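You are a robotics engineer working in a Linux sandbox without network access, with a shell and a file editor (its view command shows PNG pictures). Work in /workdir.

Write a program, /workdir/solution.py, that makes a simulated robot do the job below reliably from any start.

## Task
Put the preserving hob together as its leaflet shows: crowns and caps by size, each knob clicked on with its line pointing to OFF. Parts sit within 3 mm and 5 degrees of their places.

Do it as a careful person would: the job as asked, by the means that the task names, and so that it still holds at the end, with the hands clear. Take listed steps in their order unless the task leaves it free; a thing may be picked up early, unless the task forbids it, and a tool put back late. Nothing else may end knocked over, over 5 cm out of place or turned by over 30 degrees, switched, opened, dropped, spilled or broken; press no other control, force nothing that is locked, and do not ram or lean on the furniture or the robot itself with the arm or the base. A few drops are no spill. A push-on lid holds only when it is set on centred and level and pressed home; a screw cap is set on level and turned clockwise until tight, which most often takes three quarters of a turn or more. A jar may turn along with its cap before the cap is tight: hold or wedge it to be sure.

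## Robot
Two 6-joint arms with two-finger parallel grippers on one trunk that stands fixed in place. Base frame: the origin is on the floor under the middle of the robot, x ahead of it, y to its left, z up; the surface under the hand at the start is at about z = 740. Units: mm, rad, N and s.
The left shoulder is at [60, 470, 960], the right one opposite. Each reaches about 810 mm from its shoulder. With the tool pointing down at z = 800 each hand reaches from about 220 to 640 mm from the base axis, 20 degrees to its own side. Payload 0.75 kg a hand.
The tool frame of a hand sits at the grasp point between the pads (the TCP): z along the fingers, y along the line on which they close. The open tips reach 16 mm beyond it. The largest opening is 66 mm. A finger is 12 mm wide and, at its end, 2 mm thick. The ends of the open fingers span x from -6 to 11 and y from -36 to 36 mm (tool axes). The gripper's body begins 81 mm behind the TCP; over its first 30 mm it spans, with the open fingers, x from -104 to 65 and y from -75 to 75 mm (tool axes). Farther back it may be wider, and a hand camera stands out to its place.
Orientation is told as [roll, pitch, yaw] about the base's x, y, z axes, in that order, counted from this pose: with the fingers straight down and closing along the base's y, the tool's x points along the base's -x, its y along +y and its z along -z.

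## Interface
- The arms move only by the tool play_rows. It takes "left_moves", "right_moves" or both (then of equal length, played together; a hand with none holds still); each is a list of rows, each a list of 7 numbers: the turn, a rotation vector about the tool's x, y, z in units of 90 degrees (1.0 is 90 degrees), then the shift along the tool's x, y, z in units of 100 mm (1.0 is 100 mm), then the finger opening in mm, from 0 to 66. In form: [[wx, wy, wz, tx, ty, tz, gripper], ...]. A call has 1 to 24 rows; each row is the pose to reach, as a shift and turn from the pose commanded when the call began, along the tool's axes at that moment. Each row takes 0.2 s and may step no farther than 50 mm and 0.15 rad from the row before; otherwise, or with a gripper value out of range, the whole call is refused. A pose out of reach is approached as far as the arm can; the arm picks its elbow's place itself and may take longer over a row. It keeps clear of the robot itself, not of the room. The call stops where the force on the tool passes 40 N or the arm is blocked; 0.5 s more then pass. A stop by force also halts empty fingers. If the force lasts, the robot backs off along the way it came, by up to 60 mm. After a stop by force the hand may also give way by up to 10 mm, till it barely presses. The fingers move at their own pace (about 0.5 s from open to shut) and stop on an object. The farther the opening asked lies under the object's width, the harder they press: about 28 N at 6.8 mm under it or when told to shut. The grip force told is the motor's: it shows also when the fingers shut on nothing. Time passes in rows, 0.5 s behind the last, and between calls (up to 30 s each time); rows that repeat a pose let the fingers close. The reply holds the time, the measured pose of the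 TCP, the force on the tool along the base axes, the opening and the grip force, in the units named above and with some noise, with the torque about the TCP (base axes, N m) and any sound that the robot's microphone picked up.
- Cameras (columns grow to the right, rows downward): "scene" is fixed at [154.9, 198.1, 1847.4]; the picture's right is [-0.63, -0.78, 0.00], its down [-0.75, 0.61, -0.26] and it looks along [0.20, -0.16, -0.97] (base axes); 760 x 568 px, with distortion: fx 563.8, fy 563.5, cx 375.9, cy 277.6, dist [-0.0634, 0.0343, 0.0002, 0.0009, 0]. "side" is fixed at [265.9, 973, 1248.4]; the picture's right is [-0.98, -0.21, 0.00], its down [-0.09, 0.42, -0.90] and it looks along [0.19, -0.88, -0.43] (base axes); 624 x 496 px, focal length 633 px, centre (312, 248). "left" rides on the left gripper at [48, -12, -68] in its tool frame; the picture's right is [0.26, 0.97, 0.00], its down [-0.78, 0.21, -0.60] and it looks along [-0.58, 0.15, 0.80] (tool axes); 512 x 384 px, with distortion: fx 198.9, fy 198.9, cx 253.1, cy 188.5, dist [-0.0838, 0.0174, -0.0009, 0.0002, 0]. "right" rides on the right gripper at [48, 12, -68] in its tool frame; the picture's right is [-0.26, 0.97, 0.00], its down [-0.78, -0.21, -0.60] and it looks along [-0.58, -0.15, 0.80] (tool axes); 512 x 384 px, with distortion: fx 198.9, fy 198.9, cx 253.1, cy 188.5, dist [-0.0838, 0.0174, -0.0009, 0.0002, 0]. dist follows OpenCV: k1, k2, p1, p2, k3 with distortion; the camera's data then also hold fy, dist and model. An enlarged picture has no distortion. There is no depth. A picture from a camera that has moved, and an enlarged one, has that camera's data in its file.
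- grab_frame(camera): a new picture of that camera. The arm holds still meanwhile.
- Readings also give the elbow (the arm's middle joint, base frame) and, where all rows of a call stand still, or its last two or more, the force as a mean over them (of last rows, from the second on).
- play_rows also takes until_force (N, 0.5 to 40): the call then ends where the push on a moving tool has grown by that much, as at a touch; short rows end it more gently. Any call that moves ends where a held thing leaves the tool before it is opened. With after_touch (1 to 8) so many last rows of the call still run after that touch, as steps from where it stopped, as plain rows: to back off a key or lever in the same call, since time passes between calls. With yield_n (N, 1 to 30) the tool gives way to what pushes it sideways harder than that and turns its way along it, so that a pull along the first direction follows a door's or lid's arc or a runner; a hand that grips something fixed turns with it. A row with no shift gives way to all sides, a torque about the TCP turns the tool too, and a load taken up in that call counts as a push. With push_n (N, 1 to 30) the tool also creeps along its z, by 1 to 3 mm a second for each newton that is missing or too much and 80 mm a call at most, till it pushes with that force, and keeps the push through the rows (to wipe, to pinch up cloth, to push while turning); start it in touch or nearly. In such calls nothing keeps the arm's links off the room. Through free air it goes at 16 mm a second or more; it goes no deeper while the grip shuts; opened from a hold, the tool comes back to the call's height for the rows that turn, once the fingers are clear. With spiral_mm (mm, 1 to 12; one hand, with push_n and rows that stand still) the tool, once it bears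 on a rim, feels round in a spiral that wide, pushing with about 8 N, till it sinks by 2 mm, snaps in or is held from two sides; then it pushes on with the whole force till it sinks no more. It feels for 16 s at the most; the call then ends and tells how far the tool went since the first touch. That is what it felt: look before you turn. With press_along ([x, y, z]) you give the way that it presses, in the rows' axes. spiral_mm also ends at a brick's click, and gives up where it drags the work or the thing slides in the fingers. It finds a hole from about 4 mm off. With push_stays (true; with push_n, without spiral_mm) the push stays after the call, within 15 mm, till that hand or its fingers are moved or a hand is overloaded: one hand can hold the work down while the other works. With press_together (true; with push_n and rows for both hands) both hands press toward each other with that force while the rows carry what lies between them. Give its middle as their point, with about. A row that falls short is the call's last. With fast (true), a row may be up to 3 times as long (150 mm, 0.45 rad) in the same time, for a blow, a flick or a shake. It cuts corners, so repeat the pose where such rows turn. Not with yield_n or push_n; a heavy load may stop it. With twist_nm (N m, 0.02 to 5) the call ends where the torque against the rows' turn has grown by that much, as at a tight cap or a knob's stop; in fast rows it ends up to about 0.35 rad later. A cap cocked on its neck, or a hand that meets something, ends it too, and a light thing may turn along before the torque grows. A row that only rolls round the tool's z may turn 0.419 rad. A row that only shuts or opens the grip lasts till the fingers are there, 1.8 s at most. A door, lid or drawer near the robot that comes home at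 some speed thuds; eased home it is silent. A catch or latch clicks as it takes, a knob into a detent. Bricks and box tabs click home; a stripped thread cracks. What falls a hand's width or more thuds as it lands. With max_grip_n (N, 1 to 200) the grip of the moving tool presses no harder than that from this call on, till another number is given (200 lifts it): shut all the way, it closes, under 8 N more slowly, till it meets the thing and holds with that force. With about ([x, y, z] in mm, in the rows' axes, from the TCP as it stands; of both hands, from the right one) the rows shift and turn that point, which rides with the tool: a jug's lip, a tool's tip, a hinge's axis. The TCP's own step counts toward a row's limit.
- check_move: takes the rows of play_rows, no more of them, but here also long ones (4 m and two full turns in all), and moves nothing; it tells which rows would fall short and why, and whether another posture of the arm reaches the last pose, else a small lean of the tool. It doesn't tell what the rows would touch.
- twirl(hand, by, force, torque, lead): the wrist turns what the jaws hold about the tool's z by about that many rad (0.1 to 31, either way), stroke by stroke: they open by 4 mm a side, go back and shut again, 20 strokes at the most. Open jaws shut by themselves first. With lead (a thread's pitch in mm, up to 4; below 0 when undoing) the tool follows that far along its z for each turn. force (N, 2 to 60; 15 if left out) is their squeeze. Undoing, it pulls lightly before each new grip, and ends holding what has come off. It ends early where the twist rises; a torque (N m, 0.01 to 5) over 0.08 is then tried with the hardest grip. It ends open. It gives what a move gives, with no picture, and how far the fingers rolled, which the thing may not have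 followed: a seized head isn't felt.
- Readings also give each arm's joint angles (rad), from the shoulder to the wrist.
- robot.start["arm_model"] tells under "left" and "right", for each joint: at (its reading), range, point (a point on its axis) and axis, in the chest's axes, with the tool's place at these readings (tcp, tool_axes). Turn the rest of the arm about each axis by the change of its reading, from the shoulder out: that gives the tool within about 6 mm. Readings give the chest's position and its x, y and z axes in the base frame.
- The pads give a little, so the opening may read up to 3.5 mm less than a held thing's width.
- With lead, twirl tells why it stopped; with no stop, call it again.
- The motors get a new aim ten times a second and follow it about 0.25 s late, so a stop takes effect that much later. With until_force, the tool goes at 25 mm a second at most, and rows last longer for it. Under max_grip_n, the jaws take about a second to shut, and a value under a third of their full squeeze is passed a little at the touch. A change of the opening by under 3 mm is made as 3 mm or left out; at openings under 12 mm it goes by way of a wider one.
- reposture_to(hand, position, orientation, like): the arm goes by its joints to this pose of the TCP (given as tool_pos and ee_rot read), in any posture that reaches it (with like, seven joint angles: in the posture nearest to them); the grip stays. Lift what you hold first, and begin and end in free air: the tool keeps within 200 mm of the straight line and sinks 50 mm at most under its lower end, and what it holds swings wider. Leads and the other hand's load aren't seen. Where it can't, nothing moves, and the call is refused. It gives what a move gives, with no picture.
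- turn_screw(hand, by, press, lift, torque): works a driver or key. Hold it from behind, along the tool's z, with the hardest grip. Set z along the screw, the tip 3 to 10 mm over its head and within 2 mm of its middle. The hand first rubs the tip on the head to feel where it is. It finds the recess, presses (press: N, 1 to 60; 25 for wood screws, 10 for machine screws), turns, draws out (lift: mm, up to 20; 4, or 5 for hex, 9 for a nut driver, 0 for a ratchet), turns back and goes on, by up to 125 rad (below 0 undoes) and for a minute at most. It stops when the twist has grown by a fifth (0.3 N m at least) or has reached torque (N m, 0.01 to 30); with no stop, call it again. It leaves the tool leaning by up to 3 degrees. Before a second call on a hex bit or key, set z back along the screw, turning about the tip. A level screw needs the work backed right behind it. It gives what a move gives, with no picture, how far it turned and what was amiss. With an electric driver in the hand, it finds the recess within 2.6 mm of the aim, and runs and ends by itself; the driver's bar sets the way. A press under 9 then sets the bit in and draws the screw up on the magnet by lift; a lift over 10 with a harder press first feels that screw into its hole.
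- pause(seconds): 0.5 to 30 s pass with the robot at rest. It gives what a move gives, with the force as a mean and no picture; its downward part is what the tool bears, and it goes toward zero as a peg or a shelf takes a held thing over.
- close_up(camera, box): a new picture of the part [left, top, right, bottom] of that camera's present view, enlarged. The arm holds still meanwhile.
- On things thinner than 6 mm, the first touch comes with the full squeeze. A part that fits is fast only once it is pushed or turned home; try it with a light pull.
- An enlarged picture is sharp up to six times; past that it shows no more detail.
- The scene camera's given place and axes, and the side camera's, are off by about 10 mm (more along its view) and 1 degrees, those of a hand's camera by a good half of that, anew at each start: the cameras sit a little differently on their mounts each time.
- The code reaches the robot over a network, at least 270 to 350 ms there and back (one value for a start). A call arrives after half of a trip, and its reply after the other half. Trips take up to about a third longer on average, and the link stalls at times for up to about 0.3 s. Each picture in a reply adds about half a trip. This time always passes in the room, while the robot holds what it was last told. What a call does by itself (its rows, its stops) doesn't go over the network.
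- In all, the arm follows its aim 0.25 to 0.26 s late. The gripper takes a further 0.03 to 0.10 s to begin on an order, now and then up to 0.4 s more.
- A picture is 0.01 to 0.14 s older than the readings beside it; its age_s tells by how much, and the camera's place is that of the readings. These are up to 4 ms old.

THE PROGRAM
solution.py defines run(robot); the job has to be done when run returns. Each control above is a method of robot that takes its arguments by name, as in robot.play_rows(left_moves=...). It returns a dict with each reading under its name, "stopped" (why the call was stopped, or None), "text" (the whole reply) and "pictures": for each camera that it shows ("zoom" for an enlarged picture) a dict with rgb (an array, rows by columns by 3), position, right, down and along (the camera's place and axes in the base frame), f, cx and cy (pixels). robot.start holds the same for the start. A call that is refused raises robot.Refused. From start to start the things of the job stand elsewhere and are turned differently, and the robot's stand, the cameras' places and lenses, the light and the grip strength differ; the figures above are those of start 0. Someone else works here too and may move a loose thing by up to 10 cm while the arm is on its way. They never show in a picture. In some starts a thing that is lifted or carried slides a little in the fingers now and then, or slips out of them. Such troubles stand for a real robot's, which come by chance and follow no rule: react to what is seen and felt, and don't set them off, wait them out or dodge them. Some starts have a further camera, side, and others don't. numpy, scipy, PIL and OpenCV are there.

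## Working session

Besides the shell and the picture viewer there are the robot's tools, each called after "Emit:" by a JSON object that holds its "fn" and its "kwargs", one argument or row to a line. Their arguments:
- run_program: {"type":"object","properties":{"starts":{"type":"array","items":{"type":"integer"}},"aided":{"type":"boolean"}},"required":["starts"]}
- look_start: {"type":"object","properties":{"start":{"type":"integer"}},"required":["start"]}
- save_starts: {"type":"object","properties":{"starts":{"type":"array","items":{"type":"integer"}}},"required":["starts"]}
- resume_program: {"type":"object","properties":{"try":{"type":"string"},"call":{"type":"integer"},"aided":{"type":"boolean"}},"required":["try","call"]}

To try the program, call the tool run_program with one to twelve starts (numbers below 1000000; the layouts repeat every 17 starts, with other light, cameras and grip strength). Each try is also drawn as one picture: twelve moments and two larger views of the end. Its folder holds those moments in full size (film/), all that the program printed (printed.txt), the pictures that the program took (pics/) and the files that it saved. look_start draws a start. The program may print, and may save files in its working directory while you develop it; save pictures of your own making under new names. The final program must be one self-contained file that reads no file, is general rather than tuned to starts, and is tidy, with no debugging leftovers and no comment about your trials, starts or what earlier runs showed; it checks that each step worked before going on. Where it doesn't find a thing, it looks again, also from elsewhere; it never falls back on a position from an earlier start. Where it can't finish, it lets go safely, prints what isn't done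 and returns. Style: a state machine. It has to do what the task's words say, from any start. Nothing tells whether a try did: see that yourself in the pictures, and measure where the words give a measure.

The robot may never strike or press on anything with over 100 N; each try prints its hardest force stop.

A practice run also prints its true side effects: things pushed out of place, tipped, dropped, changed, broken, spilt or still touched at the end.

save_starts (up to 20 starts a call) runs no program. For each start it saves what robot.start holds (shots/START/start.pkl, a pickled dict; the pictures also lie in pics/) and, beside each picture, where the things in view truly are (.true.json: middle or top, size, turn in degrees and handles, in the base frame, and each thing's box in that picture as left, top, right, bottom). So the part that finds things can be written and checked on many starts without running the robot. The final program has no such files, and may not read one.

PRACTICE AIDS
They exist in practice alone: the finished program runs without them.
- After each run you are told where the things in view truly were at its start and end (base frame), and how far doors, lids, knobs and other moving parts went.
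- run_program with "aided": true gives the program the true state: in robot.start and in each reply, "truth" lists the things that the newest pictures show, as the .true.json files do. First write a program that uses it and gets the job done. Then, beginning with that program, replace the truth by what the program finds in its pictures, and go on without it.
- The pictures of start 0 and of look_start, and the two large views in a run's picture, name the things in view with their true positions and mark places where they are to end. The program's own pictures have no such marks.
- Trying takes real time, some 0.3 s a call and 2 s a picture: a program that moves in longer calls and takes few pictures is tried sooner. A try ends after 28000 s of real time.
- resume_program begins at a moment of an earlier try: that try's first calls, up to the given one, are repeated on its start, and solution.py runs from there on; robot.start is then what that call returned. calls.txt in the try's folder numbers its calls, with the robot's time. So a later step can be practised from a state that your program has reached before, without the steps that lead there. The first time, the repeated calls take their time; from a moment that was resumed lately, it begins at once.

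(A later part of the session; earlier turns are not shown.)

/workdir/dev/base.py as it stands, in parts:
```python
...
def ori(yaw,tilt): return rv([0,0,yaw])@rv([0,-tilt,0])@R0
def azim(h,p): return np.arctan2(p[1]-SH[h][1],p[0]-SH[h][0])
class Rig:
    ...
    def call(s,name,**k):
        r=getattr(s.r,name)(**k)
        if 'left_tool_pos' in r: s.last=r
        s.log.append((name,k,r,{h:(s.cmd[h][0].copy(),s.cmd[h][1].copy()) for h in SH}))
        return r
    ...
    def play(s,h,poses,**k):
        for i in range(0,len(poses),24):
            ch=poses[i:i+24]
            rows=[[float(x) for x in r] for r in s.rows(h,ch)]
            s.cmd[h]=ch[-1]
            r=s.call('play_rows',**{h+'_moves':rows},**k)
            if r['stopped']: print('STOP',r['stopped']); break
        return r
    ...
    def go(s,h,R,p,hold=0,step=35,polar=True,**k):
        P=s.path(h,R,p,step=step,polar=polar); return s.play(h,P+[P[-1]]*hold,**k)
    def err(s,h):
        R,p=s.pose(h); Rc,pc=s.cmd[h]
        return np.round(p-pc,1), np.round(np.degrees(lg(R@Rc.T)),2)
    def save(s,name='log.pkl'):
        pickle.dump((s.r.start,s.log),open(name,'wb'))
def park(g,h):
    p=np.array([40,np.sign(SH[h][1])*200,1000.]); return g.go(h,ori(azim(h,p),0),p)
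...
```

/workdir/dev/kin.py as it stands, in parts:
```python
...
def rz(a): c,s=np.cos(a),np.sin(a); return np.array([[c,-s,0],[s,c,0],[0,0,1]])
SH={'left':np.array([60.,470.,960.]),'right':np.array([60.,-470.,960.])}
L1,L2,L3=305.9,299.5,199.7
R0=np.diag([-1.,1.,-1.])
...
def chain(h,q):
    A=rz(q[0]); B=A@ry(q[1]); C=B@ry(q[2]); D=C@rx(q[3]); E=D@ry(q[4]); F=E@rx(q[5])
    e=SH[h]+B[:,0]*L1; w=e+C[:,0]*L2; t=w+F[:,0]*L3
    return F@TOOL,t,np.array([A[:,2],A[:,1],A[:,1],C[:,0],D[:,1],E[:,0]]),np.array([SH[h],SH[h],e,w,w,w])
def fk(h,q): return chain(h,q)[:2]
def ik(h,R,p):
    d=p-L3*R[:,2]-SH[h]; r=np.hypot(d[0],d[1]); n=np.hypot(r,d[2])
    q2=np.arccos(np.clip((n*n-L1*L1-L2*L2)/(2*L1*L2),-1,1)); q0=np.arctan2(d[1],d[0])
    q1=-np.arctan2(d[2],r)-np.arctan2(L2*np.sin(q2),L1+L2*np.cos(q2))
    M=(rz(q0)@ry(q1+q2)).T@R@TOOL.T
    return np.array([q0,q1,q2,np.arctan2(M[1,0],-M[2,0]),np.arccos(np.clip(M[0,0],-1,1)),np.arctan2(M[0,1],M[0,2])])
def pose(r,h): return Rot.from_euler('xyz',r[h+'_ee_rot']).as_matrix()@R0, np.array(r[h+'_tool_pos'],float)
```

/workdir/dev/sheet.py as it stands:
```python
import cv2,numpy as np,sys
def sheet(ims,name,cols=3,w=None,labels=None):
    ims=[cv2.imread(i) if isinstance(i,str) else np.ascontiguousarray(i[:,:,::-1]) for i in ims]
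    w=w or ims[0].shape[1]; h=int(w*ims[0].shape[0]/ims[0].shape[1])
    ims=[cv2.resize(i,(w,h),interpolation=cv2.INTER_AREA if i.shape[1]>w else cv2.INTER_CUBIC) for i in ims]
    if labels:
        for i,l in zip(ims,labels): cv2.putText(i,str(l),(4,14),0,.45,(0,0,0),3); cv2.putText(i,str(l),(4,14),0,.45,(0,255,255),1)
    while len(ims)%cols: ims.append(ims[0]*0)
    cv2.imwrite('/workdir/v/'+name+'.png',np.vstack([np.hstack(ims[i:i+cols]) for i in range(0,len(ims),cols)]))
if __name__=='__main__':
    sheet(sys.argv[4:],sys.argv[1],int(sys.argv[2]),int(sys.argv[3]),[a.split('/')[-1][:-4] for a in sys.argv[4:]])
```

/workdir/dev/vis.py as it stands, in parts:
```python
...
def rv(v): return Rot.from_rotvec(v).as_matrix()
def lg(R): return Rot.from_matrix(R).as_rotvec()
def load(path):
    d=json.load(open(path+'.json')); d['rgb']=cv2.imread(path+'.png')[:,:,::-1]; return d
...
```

View /workdir/v/a.png

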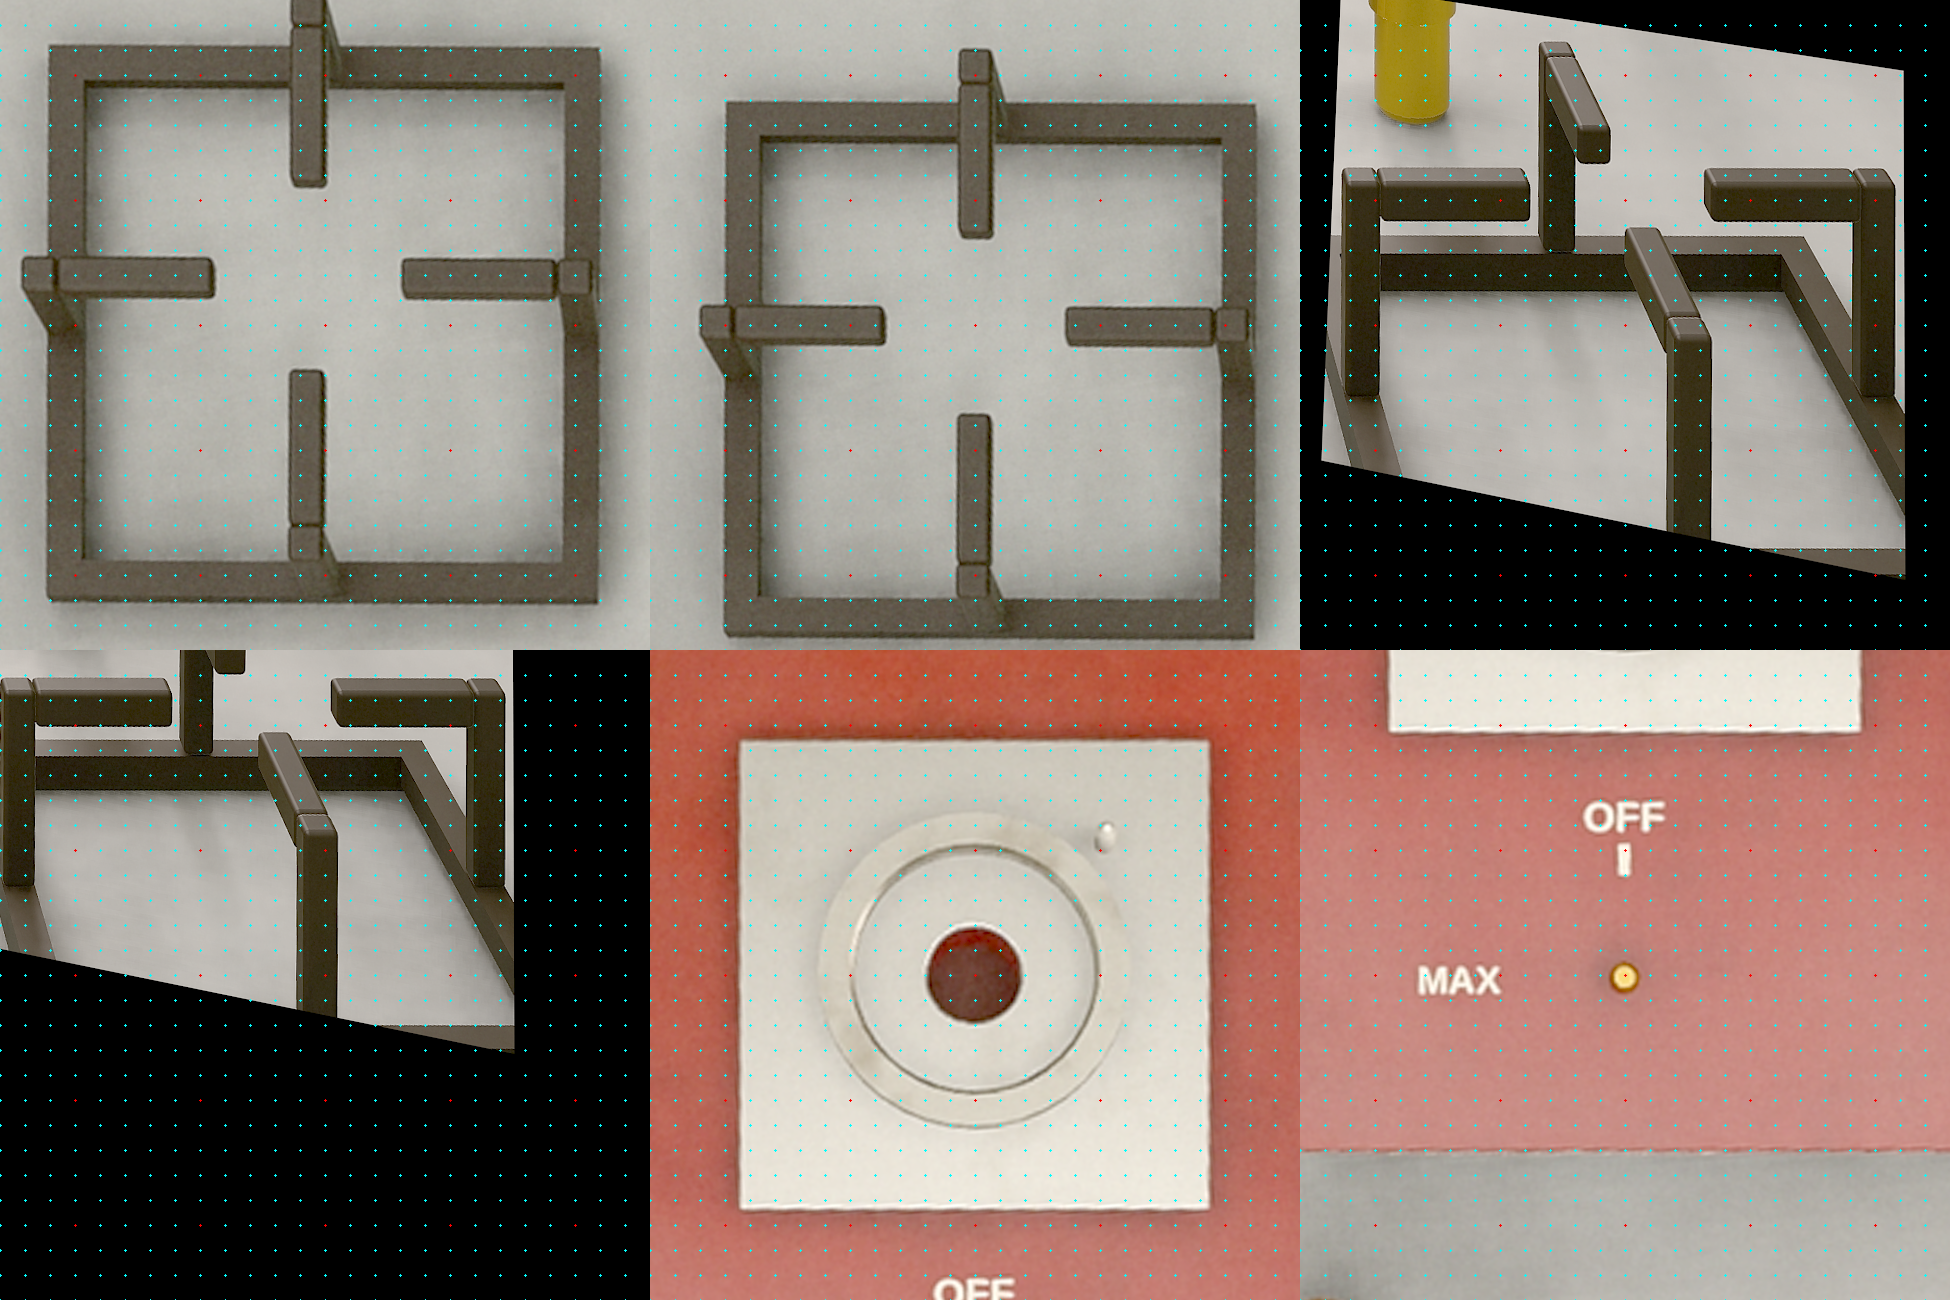

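```bash
cd /workdir/dev; cat > cal2.py <<'EOF'
from vis import *
from kin import *
import pickle
np.set_printoptions(suppress=True,linewidth=200,precision=2)
out=pickle.load(open('cal.pkl','rb'))
def grav(h,q):
    R,t,ax,pt=chain(h,q)
    m=[(0.8,(pt[1]+pt[2])/2,2),(0.6,(pt[2]+pt[3])/2,3),(0.8,t+R@np.array([-15,0,-120]),6)]
    return np.array([sum(ax[j]@np.cross(c-pt[j],[0,0,-9.81e-3*w]) for w,c,n in m if j<n) for j in range(6)])
def fit(run,h,use,show=False):
    st,_=None,None
    D=out[run,h]
    Ms=[(d['tool'][0].T@d['cam'][0],d['tool'][0].T@(d['cam'][1]-d['tool'][1])) for d in D]
    MR=Rot.from_matrix([m[0] for m in Ms]).mean().as_matrix(); Mp=np.array([48,-12 if h=='left' else 12,-68.])
    Q=[];
    for d in D:
        R=d['cam'][0]@MR.T; Q.append(ik(h,R,d['cam'][1]-R@Mp))
    Q=np.array(Q); dirs=np.sign(np.diff(Q,axis=0,prepend=Q[:1]))
    ok=[i for i,d in enumerate(D) if d['n']>120 and d['sd'][3:].max()<.6 and i>0]
    sig=np.r_[[.03]*6,[.02]*3,[5]*3,[.02*('g' in use)+1e-9]*6,[.01*('b' in use)+1e-9]*6,[.01*('B' in use)+1e-9]*3,[5*('B' in use)+1e-9]*3,[.02*('s' in use)+1e-9]*6,[2*('l' in use)+1e-9]*2]
    def res(y,pri=True):
        x=y*sig; r=[]
        for i in ok:
            q=Q[i]+x[:6]+x[12:18]*grav(h,Q[i])+x[18:24]*dirs[i]+x[30:36]*(Q[i]-Q.mean(0))
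            R,t,ax,pt=chain(h,q); t=t+(pt[2]-pt[1])/L1*x[36]+(pt[3]-pt[2])/L2*x[37]
            R=rv(x[24:27])@R; t=SH[h]+rv(x[24:27])@(t-SH[h])+x[27:30]
            Rc=R@rv(x[6:9])@MR; pc=t+R@(Mp+x[9:12])
            T=D[i]['true']; dR=T[0]@Rc.T; dp=T[1]+dR@(t-pc)-t
            A=rz(q[0]).T
            r+=list(A@np.degrees(lg(dR))/.2)+list(A@dp/.6)
        return np.r_[r,y] if pri else np.array(r).reshape(-1,6)*([.2]*3+[.6]*3)
    s=least_squares(res,np.zeros(len(sig))); E=res(s.x,False); x=s.x*sig
    print(run,h,use,len(ok),'rms',E.std(0),'| off',np.degrees(x[:6]),'mount',np.degrees(x[6:9]),x[9:12])
    if show:
        print('     grav',np.degrees(x[12:18]),'back',np.degrees(x[18:24]),'base',np.degrees(x[24:27]),x[27:30],'scale',x[30:36]*100,x[36:])
    return E,Q[ok],dirs[ok]
if __name__=='__main__':
  for run,h in out:
    fit(run,h,''); fit(run,h,'g');fit(run,h,'gb'); E,Q,d=fit(run,h,'gbBsl',True)
  print(np.c_[E,Q,d])
EOF
python3 cal2.py
```

```text
005_start4 left  17 rms [0.18 0.23 0.33 1.71 0.67 1.41] | off [ 1.22 -0.74  0.2  -4.25 -0.49 -1.63] mount [ 0.17 -0.31 -0.36] [-2.57 -7.65 -5.03]
005_start4 left g 17 rms [0.15 0.32 0.33 1.57 0.68 1.05] | off [ 1.23 -1.48 -0.02 -4.25 -0.34 -1.63] mount [ 0.2  -0.19 -0.37] [-2.45 -7.57 -4.12]
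005_start4 left gb 17 rms [0.13 0.35 0.31 1.46 0.7  0.99] | off [ 1.23 -1.42  0.66 -4.27 -0.48 -1.64] mount [ 0.2  -0.28 -0.37] [-2.91 -7.55 -4.4 ]
005_start4 left gbBsl 17 rms [0.12 0.19 0.25 1.12 0.42 0.39] | off [ 1.17 -0.11 -1.04 -3.94 -0.25 -1.63] mount [-0.09 -0.17 -0.34] [-5.17 -7.41 -2.86]
     grav [ 0.    0.15 -0.25 -0.55  0.19 -0.  ] back [ 0.03 -0.01 -0.01  0.05  0.02  0.08] base [-0.42  0.34  0.13] [-8.51  4.95  4.09] scale [-0.46 -0.45  0.84 -1.7   0.08 -0.63] [-0.24 -0.57]
005_start4 right  16 rms [0.5  0.4  0.04 1.06 0.92 2.91] | off [ 1.72 -0.88  0.96 -3.   -2.9   3.55] mount [0.35 0.66 1.28] [12.54  9.97 -0.38]
005_start4 right g 16 rms [0.5  0.4  0.06 0.79 0.92 2.85] | off [ 1.73 -1.15  0.07 -2.99 -2.74  3.55] mount [0.36 0.73 1.28] [12.59  9.84 -0.31]
005_start4 right gb 16 rms [0.5  0.4  0.06 0.78 0.92 2.82] | off [ 1.74 -1.32 -0.   -3.02 -2.84  3.54] mount [0.38 0.76 1.29] [12.68  9.73 -0.07]
005_start4 right gbBsl 16 rms [0.45 0.39 0.05 0.5  0.63 2.75] | off [ 1.01 -2.31 -0.02 -3.22 -2.98  3.08] mount [0.23 1.05 1.19] [12.09  7.11 -2.71]
     grav [-0.    0.53 -0.2  -0.4   0.16 -0.  ] back [ 0.01 -0.03  0.03 -0.04  0.09 -0.01] base [ 0.58 -0.19  0.11] [-8.76  3.55  1.67] scale [-0.53 -3.77  0.81  0.03  1.37 -0.09] [-1.52 -1.72]
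005_start12 left  20 rms [0.08 0.17 0.12 0.6  0.62 1.09] | off [ 0.45  0.27 -0.48 -0.65  0.96 -0.92] mount [ 0.63  0.14 -0.28] [-4.75 -1.69  1.03]
005_start12 left g 20 rms [0.07 0.15 0.09 0.45 0.58 1.07] | off [ 0.46 -0.08  0.45 -0.61  0.87 -0.92] mount [ 0.66  0.4  -0.28] [-4.03 -1.78  1.13]
005_start12 left gb 20 rms [0.07 0.17 0.08 0.46 0.59 0.99] | off [ 0.44 -0.03  0.26 -0.6   0.89 -0.94] mount [ 0.67  0.4  -0.29] [-3.78 -1.85  1.29]
005_start12 left gbBsl 20 rms [0.09 0.15 0.07 0.39 0.48 0.83] | off [ 0.04 -0.7  -1.11 -0.59  1.03 -1.24] mount [ 0.41  0.33 -0.36] [-3.45 -3.38  1.94]
     grav [-0.    0.23  0.04 -0.7  -0.23  0.  ] back [-0.02  0.04  0.06  0.01  0.07 -0.06] base [-0.24 -0.05  0.  ] [3.5  3.1  2.02] scale [-0.46 -0.73  1.14 -0.42  0.34 -0.22] [-0.88 -1.37]
005_start12 right  20 rms [0.1  0.13 0.06 0.83 0.53 0.74] | off [ 0.57  0.74 -0.79 -1.92  1.34 -1.58] mount [-0.15 -0.68 -0.48] [-4.21 -5.98  9.17]
005_start12 right g 20 rms [0.09 0.1  0.07 0.59 0.46 0.83] | off [ 0.55  0.84  0.18 -1.94  1.34 -1.61] mount [-0.12 -0.62 -0.5 ] [-3.78 -5.75  9.04]
005_start12 right gb 20 rms [0.09 0.09 0.07 0.59 0.41 0.71] | off [ 0.53  1.13 -0.52 -1.93  1.44 -1.62] mount [-0.11 -0.6  -0.52] [-3.68 -5.56  9.03]
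005_start12 right gbBsl 20 rms [0.08 0.1  0.06 0.18 0.26 0.31] | off [ 0.44 -0.79 -0.83 -1.95  1.41 -1.67] mount [-0.02 -0.72 -0.52] [-2.07 -5.59 10.16]
     grav [-0.    0.26 -0.08 -0.32 -0.16 -0.  ] back [-0.01  0.03 -0.   -0.02 -0.04 -0.01] base [-0.02  0.26  0.05] [0.29 1.56 3.1 ] scale [-0.5  -1.78  0.74  0.23  0.34 -0.06] [ 0.14 -0.33]
005_start6 left  16 rms [0.13 0.26 0.08 0.89 0.65 1.18] | off [ 0.07 -0.7   0.55 -0.85 -1.34  1.29] mount [-0.39  0.4   0.37] [ 6.98  2.87 -3.28]
005_start6 left g 16 rms [0.13 0.32 0.08 0.8  0.63 0.96] | off [ 0.06 -1.36  0.74 -0.87 -1.25  1.29] mount [-0.38  0.49  0.36] [ 7.09  3.08 -2.61]
005_start6 left gb 16 rms [0.13 0.32 0.08 0.8  0.6  0.93] | off [ 0.05 -1.37  0.58 -0.82 -1.25  1.29] mount [-0.37  0.55  0.36] [ 7.31  3.03 -2.65]
005_start6 left gbBsl 16 rms [0.14 0.18 0.1  0.52 0.56 0.35] | off [ 0.12 -0.19 -0.74 -0.66 -1.16  1.32] mount [-0.59  0.64  0.37] [ 5.8   3.51 -1.64]
     grav [-0.    0.21 -0.15 -0.11 -0.25  0.01] back [-0.03 -0.01 -0.   -0.09  0.02  0.05] base [-0.49  0.05  0.01] [-5.03  2.32  3.95] scale [-0.19 -1.39  0.65  0.05 -0.45 -0.4 ] [-0.5  -3.46]
005_start6 right  21 rms [0.47 0.68 0.16 2.43 1.73 2.43] | off [ 0.78 -0.14  0.88 -1.01 -2.2   2.47] mount [ 0.35 -0.59  0.82] [-4.92  5.13 -1.59]
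005_start6 right g 21 rms [0.46 0.71 0.15 2.4  1.7  2.19] | off [ 0.81 -1.25  0.3  -1.12 -2.22  2.55] mount [ 0.24 -0.48  0.85] [-4.85  5.09 -0.17]
005_start6 right gb 21 rms [0.47 0.71 0.14 2.28 1.71 2.  ] | off [ 0.85 -1.51 -0.86 -1.19 -2.4   2.6 ] mount [ 0.2  -0.55  0.88] [-4.94  4.92 -0.91]
005_start6 right gbBsl 21 rms [0.46 0.68 0.14 2.14 1.6  1.87] | off [ 0.14  0.83 -2.24 -0.99 -1.62  2.03] mount [-0.13 -0.04  0.73] [-4.3   2.92 -6.21]
     grav [ 0.   -0.    0.28 -0.32  0.5  -0.  ] back [-0.02 -0.03  0.16 -0.05  0.23 -0.06] base [-0.25 -0.1   0.02] [ -9.01   2.07 -10.82] scale [-1.77  0.8   0.21  1.07  0.07 -0.57] [ 2.73 -3.26]
005_start9 left  21 rms [0.08 0.22 0.1  0.56 0.34 0.97] | off [-0.67  0.05 -0.04  1.73 -0.47  1.2 ] mount [-0.2   0.4   0.55] [-8.79  1.77  7.52]
005_start9 left g 21 rms [0.07 0.23 0.08 0.46 0.3  0.87] | off [-0.68 -0.37  0.83  1.73 -0.44  1.21] mount [-0.2   0.59  0.55] [-8.33  1.84  7.93]
005_start9 left gb 21 rms [0.07 0.24 0.07 0.45 0.27 0.8 ] | off [-0.69 -0.43  0.68  1.72 -0.4   1.21] mount [-0.19  0.62  0.55] [-7.92  1.76  8.04]
005_start9 left gbBsl 21 rms [0.08 0.19 0.07 0.44 0.29 0.61] | off [-0.54 -0.51 -0.75  1.82 -0.47  1.26] mount [-0.27  0.48  0.55] [-7.38  2.11  8.95]
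     grav [ 0.    0.18  0.03 -0.17 -0.87 -0.01] back [-0.04  0.    0.04  0.01  0.06 -0.08] base [-0.05  0.2  -0.06] [-1.29 -0.73  2.68] scale [-0.49 -1.45  0.39  0.11 -0.31 -0.14] [ 0.72 -2.19]
005_start9 right  18 rms [0.22 0.26 0.06 1.11 0.91 0.7 ] | off [-0.87  0.08 -0.33  2.51  0.67 -1.59] mount [-0.28 -0.22 -0.91] [3.37 5.36 3.31]
005_start9 right g 18 rms [0.23 0.29 0.04 0.91 0.85 0.65] | off [-0.88 -0.52  0.87  2.51  0.78 -1.61] mount [-0.28  0.01 -0.9 ] [4.34 5.34 3.85]
005_start9 right gb 18 rms [0.23 0.29 0.07 0.91 0.7  0.65] | off [-0.87 -0.45  0.8   2.48  0.82 -1.6 ] mount [-0.27  0.   -0.9 ] [4.59 5.44 3.68]
005_start9 right gbBsl 18 rms [0.21 0.21 0.05 0.78 0.7  0.32] | off [-0.76 -0.09  0.54  2.36  0.28 -1.63] mount [-0.13 -0.31 -0.91] [4.93 5.4  7.49]
     grav [ 0.    0.17 -0.44 -0.03  0.4   0.  ] back [-0.05 -0.01 -0.01 -0.07  0.03 -0.04] base [ 0.16  0.21 -0.08] [-0.76 -0.69  9.24] scale [-0.1  -1.65  0.14  0.1  -0.22  0.04] [-0.04 -1.84]
[[ 0.06  0.13  0.11 -0.19 -0.   -0.17  0.54 -0.84  1.13  0.3   1.   -0.83  1.    1.    1.   -1.   -1.    1.  ]
 [ 0.12  0.05  0.04  0.56 -0.78 -0.01  0.95 -0.85  1.12 -0.44  1.01  1.05  1.   -1.   -1.   -1.    1.    1.  ]
 [ 0.09  0.08  0.03  0.64  0.09  0.02  0.82 -0.84  1.24 -0.12  0.78  0.29  1.    1.   -1.   -1.   -1.    1.  ]
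 [ 0.14  0.1  -0.03 -0.07 -0.6   0.    0.51 -1.05  1.51  0.3   0.68 -0.57 -1.   -1.    1.    1.   -1.   -1.  ]
 [ 0.08  0.01 -0.03 -0.17 -0.35 -0.2   1.13 -0.89  1.22 -0.48  1.08  1.32  1.    1.   -1.   -1.    1.    1.  ]
 [ 0.12 -0.16 -0.05 -0.1  -0.03 -0.29  0.21 -0.96  1.45  0.52  1.1  -1.74 -1.   -1.    1.    1.    1.   -1.  ]
 [-0.08  0.02 -0.05 -0.2   0.16  0.07  0.27 -1.4   2.15  0.76  0.55 -1.37  1.   -1.    1.    1.   -1.    1.  ]
 [-0.05 -0.11  0.02 -0.61 -0.01  0.48  0.23 -0.84  1.05  0.26  1.38 -1.65 -1.    1.   -1.   -1.    1.   -1.  ]
 [-0.03  0.25  0.05  0.9  -0.35  0.16  0.87 -0.88  1.17 -0.01  1.26  0.56  1.   -1.    1.   -1.   -1.    1.  ]
 [-0.77 -0.78 -0.01 -2.83  2.31 -0.64  0.78 -0.71  0.94 -0.02  1.28  0.34 -1.    1.   -1.   -1.    1.   -1.  ]
 [ 0.02  0.1   0.07  0.26  0.1  -0.02  0.46 -1.02  1.37  0.28  0.89 -0.69  1.    1.   -1.   -1.    1.    1.  ]
 [ 0.23  0.12 -0.    0.04 -0.37  0.66  0.68 -1.23  1.89  0.23  0.5  -0.44  1.   -1.    1.   -1.   -1.    1.  ]
 [ 0.12  0.15  0.02  0.35 -0.92  0.17  0.56 -0.63  0.73  0.46  1.2  -1.09 -1.    1.   -1.    1.    1.   -1.  ]
 [-0.14 -0.01  0.01  0.09 -0.43  0.17  0.49 -0.68  0.85  0.25  1.29 -1.11 -1.   -1.    1.   -1.    1.   -1.  ]
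 [-0.08 -0.14 -0.05  0.11  0.12 -0.65  0.33 -1.08  1.53  0.18  0.98 -0.81 -1.   -1.    1.   -1.   -1.    1.  ]
 [ 0.07  0.09  0.1   0.06 -0.02  0.09  0.79 -0.78  1.02 -0.02  0.96  0.07  1.    1.   -1.   -1.   -1.    1.  ]
 [ 0.14  0.09 -0.02  0.19 -0.21  0.27  0.57 -0.77  0.98  0.24  1.12 -0.76 -1.    1.   -1.    1.    1.   -1.  ]
 [-0.08  0.08  0.13  0.86  1.   -0.    0.6  -0.66  0.85  0.06  1.33 -0.85  1.    1.   -1.   -1.    1.   -1.  ]]
```

```bash
cd /workdir; cat > dev/e3.py <<'EOF'
def proj(c,P):
    d=np.array(P)-c['position']
    return np.array([c['cx']+c['f']*(d@c['right'])/(d@c['along']), c['cy']+c['f']*(d@c['down'])/(d@c['along'])])
def eul(R): return [float(x) for x in Rot.from_matrix(R@R0).as_euler('xyz')]
def run(robot):
    np.set_printoptions(suppress=True,linewidth=200,precision=1)
    g=Rig(robot)
    def zoom(cam,P,k):
        c=robot.start['pictures'][cam]; H,W=c['rgb'].shape[:2]
        u=proj(c,P); w,h=W/k/2,H/k/2; u=np.clip(u,[w,h],[W-w,H-h])
        g.call('close_up',camera=cam,box=[int(u[0]-w),int(u[1]-h),int(u[0]+w),int(u[1]+h)])
    for h in SH: park(g,h)
    g.call('grab_frame',camera='side')
    for h in SH:
        sg=np.sign(SH[h][1])
        p=np.array([400,sg*250,900.])
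        for yaw in (0,90,180,-90) if h=='left' else (0,):
            R=ori(np.radians(yaw)-sg*.05,0)
            if yaw==180: R=ori(azim(h,p)+2.9,0)
            g.go(h,R,p+[0,0,60]); g.go(h,R,p,hold=2)
            if h=='left':
                zoom('side',p+[0,0,50],2.2); zoom('side',p+[0,0,10],6)
        R=ori(azim(h,p)-sg*1.,0); g.go(h,R,p)
        for w in (66,50,35,20,7,0,66):
            g.grip[h]=w; g.play(h,[g.cmd[h]]*4); g.call('close_up',camera=h,box=[128,80,384,272]); 
            if w in (66,20): g.call('grab_frame',camera=h)
            print(h,w,g.last[h+'_grip_width'],g.last[h+'_grip_force'])
        park(g,h)
    h='left'
    p=np.array([520,130,880.]); R=ori(azim(h,p),np.radians(15))
    g.go(h,R,p+[-20,10,60])
    r=g.call('reposture_to',hand=h,position=[float(x) for x in p],orientation=eul(R)); print(r['text']); print(g.err(h)); g.cmd[h]=(R,p); print(g.err(h))
    print(robot.check_move(left_moves=[[0,0,0,0,0,0,66],[0,0,0,-3,0,0,66]])['text'])
    q0=ik(h,R,p)
    for j in range(6):
        out=[]
        for d in [4,8,12,16,20,24,32,28,24,20,16,12,8,4,0,-4,-8,-12,-24,-32,0]:
            q=q0.copy(); q[j]+=d/1000
            g.play(h,[fk(h,q)]); out.append((d,(ik(h,*g.pose(h))-q0)*1000))
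        print('joint',j); print(np.array([np.r_[a,b] for a,b in out]).T)
    for i in range(3):
        g.call('pause',seconds=2); print((ik(h,*g.pose(h))-q0)*1000)
    g.save()
EOF
cat dev/kin.py dev/base.py dev/e3.py | sed 's/^def pose(r,h)/def pose_(r,h)/' > solution.py
```

```text
(no output)
```

Emit:
{"fn": "run_program", "kwargs": {
  "starts": [6]
}}

```text
start 6: the program ran to its end; ended at 237 s after 192 calls; force stops 0; side effects: none; picture: runs/006_start6/film.png
truly, at the start (base frame, mm): mixer tube middle [363.0, 146.0, 761.0], turned -53.0 degrees; large burner crown middle [575.0, -324.0, 752.0], turned -80.0 degrees; large burner cap middle [333.0, -305.0, 748.0], turned -24.0 degrees; pan support middle [696.0, 300.0, 766.0], turned -4.0 degrees; mixer tube middle [297.0, 220.0, 761.0], turned 163.0 degrees; small burner crown middle [646.0, -417.0, 752.0], turned 18.0 degrees; small burner cap middle [319.0, -421.0, 748.0], turned 165.0 degrees; pan support middle [328.0, 344.0, 766.0], turned -6.0 degrees; mixer tube middle [511.0, 256.0, 761.0], turned -54.0 degrees; medium burner crown middle [419.0, -346.0, 752.0], turned -78.0 degrees; medium burner cap middle [389.0, -421.0, 748.0], turned -91.0 degrees; pan support middle [493.0, 407.0, 766.0], turned -104.0 degrees; hob knob middle [352.0, -153.0, 753.0], turned -2.0 degrees; hob knob middle [325.0, -18.0, 753.0], turned 111.0 degrees; hob knob middle [327.0, -212.0, 753.0], turned 109.0 degrees; preserving hob middle [503.0, -50.0, 773.0], turned -90.0 degrees
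truly, at the end (base frame, mm): mixer tube middle [363.0, 146.0, 761.0], turned -53.0 degrees; large burner crown middle [575.0, -324.0, 752.0], turned -80.0 degrees; large burner cap middle [333.0, -305.0, 748.0], turned -24.0 degrees; pan support middle [696.0, 300.0, 766.0], turned -4.0 degrees; mixer tube middle [297.0, 220.0, 761.0], turned 163.0 degrees; small burner crown middle [646.0, -417.0, 752.0], turned 18.0 degrees; small burner cap middle [319.0, -421.0, 748.0], turned 165.0 degrees; pan support middle [328.0, 344.0, 766.0], turned -6.0 degrees; mixer tube middle [511.0, 256.0, 761.0], turned -54.0 degrees; medium burner crown middle [419.0, -346.0, 752.0], turned -78.0 degrees; medium burner cap middle [389.0, -421.0, 748.0], turned -91.0 degrees; pan support middle [493.0, 407.0, 766.0], turned -104.0 degrees; hob knob middle [352.0, -153.0, 753.0], turned -2.0 degrees; hob knob middle [325.0, -18.0, 753.0], turned 111.0 degrees; hob knob middle [327.0, -212.0, 753.0], turned 109.0 degrees; preserving hob middle [503.0, -50.0, 773.0], turned -90.0 degrees
8  18.8  19.   18.4  19.4  19.4  18.9  19.5  18.8  19.4  19.2]
 [  4.5   2.9   7.4   8.   11.   11.    9.5   8.4   8.6   8.2   7.3   7.3   7.3   8.1   6.8   6.4   7.3   6.1   6.6   5.1   5.8]
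 [  3.9   5.1  13.   13.   22.   19.6  29.1  30.9  21.8  21.8  21.8  13.4  13.4   5.3   5.4  -2.9  -2.9  -9.6 -18.2 -31.6  -7.4]
 [ -1.7   0.8  -3.   -3.7  -4.2  -2.2   2.7   3.1   1.    1.2   1.6   1.7   0.4  -1.7   3.6   6.    5.5   7.1   6.3   7.1   0.9]
 [ -3.3  -4.2  -3.   -2.9  -2.3  -0.8  -1.8  -0.9  -1.2  -1.3  -1.4  -0.4  -0.3  -0.9  -1.2  -0.8  -0.7  -2.7  -0.9  -0.6   0.9]]
joint 4
[[  4.    8.   12.   16.   20.   24.   32.   28.   24.   20.   16.   12.    8.    4.    0.   -4.   -8.  -12.  -24.  -32.    0. ]
 [ -0.8  -0.6  -0.4  -0.5  -0.6  -0.5  -0.1  -0.1  -0.2  -0.4  -0.4  -0.3  -0.2  -0.4  -0.7  -0.6  -0.5  -0.2  -0.2  -0.6  -0.7]
 [ 19.9  18.6  18.4  18.9  18.6  18.8  19.4  18.5  18.9  19.1  19.1  19.   19.3  19.4  19.5  18.9  17.8  18.6  18.3  19.8  20.1]
 [  7.1  10.5  14.8  12.8  11.2  10.5   9.5  10.6   8.1   7.9   7.9   8.5   7.9   7.    8.8  14.4  16.3  11.5  12.5   9.1   8.5]
 [ -4.1  -4.1  -4.2  -4.8  -1.8  -1.8  -4.2  -4.2  -4.2  -3.   -3.   -1.9  -1.9  -3.9  -3.6  -3.6  -3.6  -3.7  -1.9  -1.7   2.4]
 [  7.8   3.6   3.6  10.   24.   24.5  26.9  32.7  34.8  18.7  18.7  16.3  16.6  12.3  -3.5  -7.5  -8.3 -18.4 -21.  -29.1  -0.9]
 [ -0.1   0.    0.3  -1.5  -1.2  -1.    0.6   0.5   0.4  -0.3  -0.3  -0.8  -0.7  -0.8  -2.2  -2.1  -2.   -1.6  -0.6  -1.1  -1.4]]
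joint 5
[[  4.    8.   12.   16.   20.   24.   32.   28.   24.   20.   16.   12.    8.    4.    0.   -4.   -8.  -12.  -24.  -32.    0. ]
 [ -0.   -0.6  -0.6  -0.6  -0.5  -0.5  -0.1  -0.2  -0.2  -0.6  -0.8  -0.7  -0.7  -0.7  -0.6  -0.2  -0.9  -0.9  -1.   -0.3  -0.5]
 [ 19.8  20.2  20.4  20.4  20.3  20.2  20.1  19.8  19.8  18.7  18.9  18.9  18.7  19.5  19.5  19.   19.6  19.6  19.6  19.   19.7]
 [  9.1   8.    8.1   8.1   8.2   8.1   8.8   9.4   9.4   8.7   8.3   7.9   8.1   6.3   7.4   8.5   7.6   7.6  10.1  14.2  12.6]
 [ -0.1   1.5   1.5   1.5   1.2   1.2  -0.    0.    0.    0.3   0.3  -0.4   0.4   0.5   0.   -2.4  -0.9  -0.9  -0.8  -2.1  -0.8]
 [ -1.1  -0.5  -0.7  -0.7  -0.8  -0.5  -4.1  -4.4  -4.4   5.4   5.6   0.    3.    6.   -4.1  -1.7   4.7   4.7  -4.9  -7.5  -4.5]
 [  0.5   2.    2.    2.   15.9  15.9  20.8  20.7  20.7  20.2  20.   18.5  15.1  15.2  -0.1   1.6  -4.8  -4.8 -17.5 -28.8  -9.3]]
[-0.2 19.8 11.8 -2.3 -1.7 -7.2]
[-0.1 19.9 11.1 -2.4 -1.2 -7.1]
[-0.3 18.5 13.7 -1.7 -4.4 -5.7]
```

```bash
cd /workdir; head -c 4500 runs/006*/printed.txt; cd dev; python3 -c "
import pickle,glob
from sheet import *
st,log=pickle.load(open(glob.glob('../runs/006*/log.pkl')[0],'rb'))
P=[(k['camera'],list(r['pictures'].values())[0]) for n,k,r,c in log if n in('grab_frame','close_up')]
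G=lambda i:(255*(i/255.)**.5).astype(np.uint8)
S=[G(p['rgb']) for c,p in P if c=='side'][1:]
sheet(S[0::2]+S[1::2],'a',4,480)
S=[G(p['rgb']) for c,p in P if c!='side']
sheet(S[:8]+S[9:12]+S[13:14],'b',4,480)
"
```

```text
left 66 66.1 0.1
left 50 50.1 0.0
left 35 35.0 0.1
left 20 19.9 0.0
left 7 5.9 0.0
left 0 0.0 23.9
left 66 66.1 0.1
right 66 66.1 0.0
right 50 50.1 0.0
right 35 35.0 0.1
right 20 19.9 0.0
right 7 5.9 0.1
right 0 0.0 23.9
right 66 65.8 0.1
clock: 95.0
left_tool_pos: [511.7, 131.0, 869.4]
left_ee_rot: [-0.005, -0.234, -0.637]
left_wrist_force: [-11.9, 7.4, 0.3]
left_torque: [-0.02, 0.14, 0.13]
left_grip_width: 66.1
left_grip_force: 0.0
left_joint angles: [0.642, 0.674, 0.0, 1.215, 0.003, 1.021, 0.002]
left_elbow: [247.0, 329.9, 1157.2]
right_tool_pos: [39.4, -200.4, 994.8]
right_ee_rot: [-0.023, 0.012, 1.644]
right_wrist_force: [0.1, 4.0, 0.0]
right_torque: [0.08, -0.04, 0.05]
right_grip_width: 65.8
right_grip_force: 0.1
right_joint angles: [1.663, -0.257, 0.0, 2.065, -0.023, 1.346, 0.024]
right_elbow: [62.1, -487.9, 1265.1]
chest position: [-0.1, -0.1, 959.9]
chest axes: [[1.0, 0.0, 0.0], [0.0, 1.0, 0.0], [0.0, 0.0, 1.0]]
(array([ 11.7,  -9. , -70.6]), array([ 0.7,  1.4, -0.1]))
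(array([ -8.3,   1. , -10.6]), array([ 0.7,  1.4, -0.1]))
left hand would fall short: row 2 (row 2: the arm is stretched; short by 225.0 mm and 0.0 rad; no clear posture reaches the last pose from here)
joint 0
[[  4.    8.   12.   16.   20.   24.   32.   28.   24.   20.   16.   12.    8.    4.    0.   -4.   -8.  -12.  -24.  -32.    0. ]
 [ -3.    1.4   3.7   9.9  15.   16.   27.9  27.8  27.8  25.9  20.3  18.7  14.5  10.1   7.3   3.1  -4.9  -5.3 -18.8 -29.1  -5.8]
 [  5.9  10.2   9.   10.2   9.3   9.5  13.3  12.7  12.5  12.3  12.5  13.8  14.6  13.   13.3  13.1  14.1  14.1  13.9  13.8  13.6]
 [ 24.5  13.5  15.8  12.5  14.9  15.   12.3  13.4  13.7  13.7  13.7  11.1   9.6  12.5  11.9  13.   10.6  11.6  11.6   5.3   8.7]
 [ -2.8  -0.5   2.3  -0.7  -2.2   2.2  -0.7  -0.1   2.3   0.4   0.6  -0.7  -1.8  -2.   -2.3  -1.9   2.7   0.5   1.    4.9   2.4]
 [ -7.6   8.1  -1.9   2.1  -1.3   1.3   4.2   1.7  -0.4  -0.2  -0.4   4.9   5.6   2.3   2.6   3.7   4.1   4.1   6.3   4.7   0.5]
 [ -0.9   2.1  -1.    2.7   0.7  -0.6   2.7   0.4  -0.9  -1.8  -2.5  -1.5  -1.   -0.3   1.   -0.4  -2.8  -2.    0.1  -3.2  -1.6]]
joint 1
[[  4.    8.   12.   16.   20.   24.   32.   28.   24.   20.   16.   12.    8.    4.    0.   -4.   -8.  -12.  -24.  -32.    0. ]
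 [ -4.8  -4.6  -4.6  -4.5  -4.8  -4.6  -3.8  -4.1  -4.1  -3.7  -3.6  -3.4  -3.1  -3.3  -3.4  -3.4  -2.5  -2.4  -2.5  -2.5  -2.2]
 [ 13.5  18.6  19.1  20.1  27.8  34.4  39.8  46.5  46.6  46.8  46.   45.5  45.3  42.9  42.   39.2  37.2  28.9  15.6   3.6   4.7]
 [  9.9   7.8   8.6  11.5  10.5  10.9   8.7   7.1   7.2   2.9   4.3   4.4   4.1   4.2   4.8   4.5   1.9  -0.    1.9   5.6   5.8]
 [  2.7   2.4   2.4   2.3   2.7   2.6   2.4  -1.9  -1.9  -2.5  -2.6  -2.6  -2.7  -2.1  -2.1  -2.1  -2.8   4.6  -1.2  -1.2  -1.3]
 [ -4.6  -0.6  -3.9  -5.7  -5.5   2.5  -0.7   0.2  -0.   12.1   7.6   7.9   8.4   3.7   7.    7.2  14.6  10.9   5.3   1.7   3.3]
 [ -2.7  -1.4  -1.4  -1.2  -2.7  -2.4  -1.6  -0.6  -0.6   2.1   2.2   2.4   2.7   0.3   0.2   0.2   3.3  -2.3  -3.3  -3.2  -2.9]]
joint 2
[[  4.    8.   12.   16.   20.   24.   32.   28.   24.   20.   16.   12.    8.    4.    0.   -4.   -8.  -12.  -24.  -32.    0. ]
 [ -2.1  -2.5  -1.9  -2.2  -1.5  -1.3  -2.   -1.3  -1.6  -1.9  -2.   -1.7  -1.3  -1.   -2.1  -1.3  -1.   -1.3  -1.2  -1.3  -1.2]
 [  8.1   9.8  10.   10.5  11.4  11.6  12.2  12.8  16.   17.3  16.5  17.4  17.   17.4  17.2  18.4  17.4  18.5  18.7  19.1  18.1]
 [  9.3  10.6  17.6  19.3  26.4  29.8  34.5  37.   30.4  27.5  27.8  16.7  15.1  10.4  11.2   8.3   4.9   3.5 -11.5 -17.6   1.6]
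 [ -1.3  -1.2  -1.4  -1.3  -4.2  -4.2   2.7   0.2   0.3  -1.5  -1.5  -1.5  -3.7  -1.7  -1.4  -3.9  -4.   -1.6  -1.6  -1.5   2.5]
 [  1.4   0.3  -1.8   0.1  -0.9  -2.6   0.1  -1.    7.4   6.    4.5  11.7   6.7   9.    1.4   5.1  -3.5   0.7   5.6   4.3  -0.8]
 [ -2.8  -3.3  -2.6  -2.9   0.3   0.5  -2.9  -0.9  -1.2  -2.6  -2.7  -2.4  -1.8  -1.6  -2.8  -0.7  -0.3  -1.9  -1.8  -2.   -2. ]]
joint 3
[[  4.    8.   12.   16.   20.   24.   32.   28.   24.   20.   16.   12.    8.    4.    0.   -4.   -8.  -12.  -24.  -32.    0. ]
 [ -1.8  -2.1  -1.6  -1.4  -0.9  -0.8  -0.8  -0.9  -1.   -1.2  -1.2  -0.7  -0.6  -0.5  -0.9  -0.8  -0.8  -1.4  -1.1  -0.9  -0.5]
 [ 18.   19.1  18.4  18.4  17.   16.9  17.5  18.1  18.1  18.3  18.8  18.8  19.   18.4  19.4  19.4  18.9  19.5  18.8  19.4  19.2]
 [  4.5   2.9   7.4   8.   11.   11.    9.5   8.4   8.6   8.2   7.3   7.3   7.3   8.1   6.8   6.4   7.3   6.1   6.6   5.1   5.8]
 [  3.9   5.1  13.   13.   22.   19.6  29.1 
```

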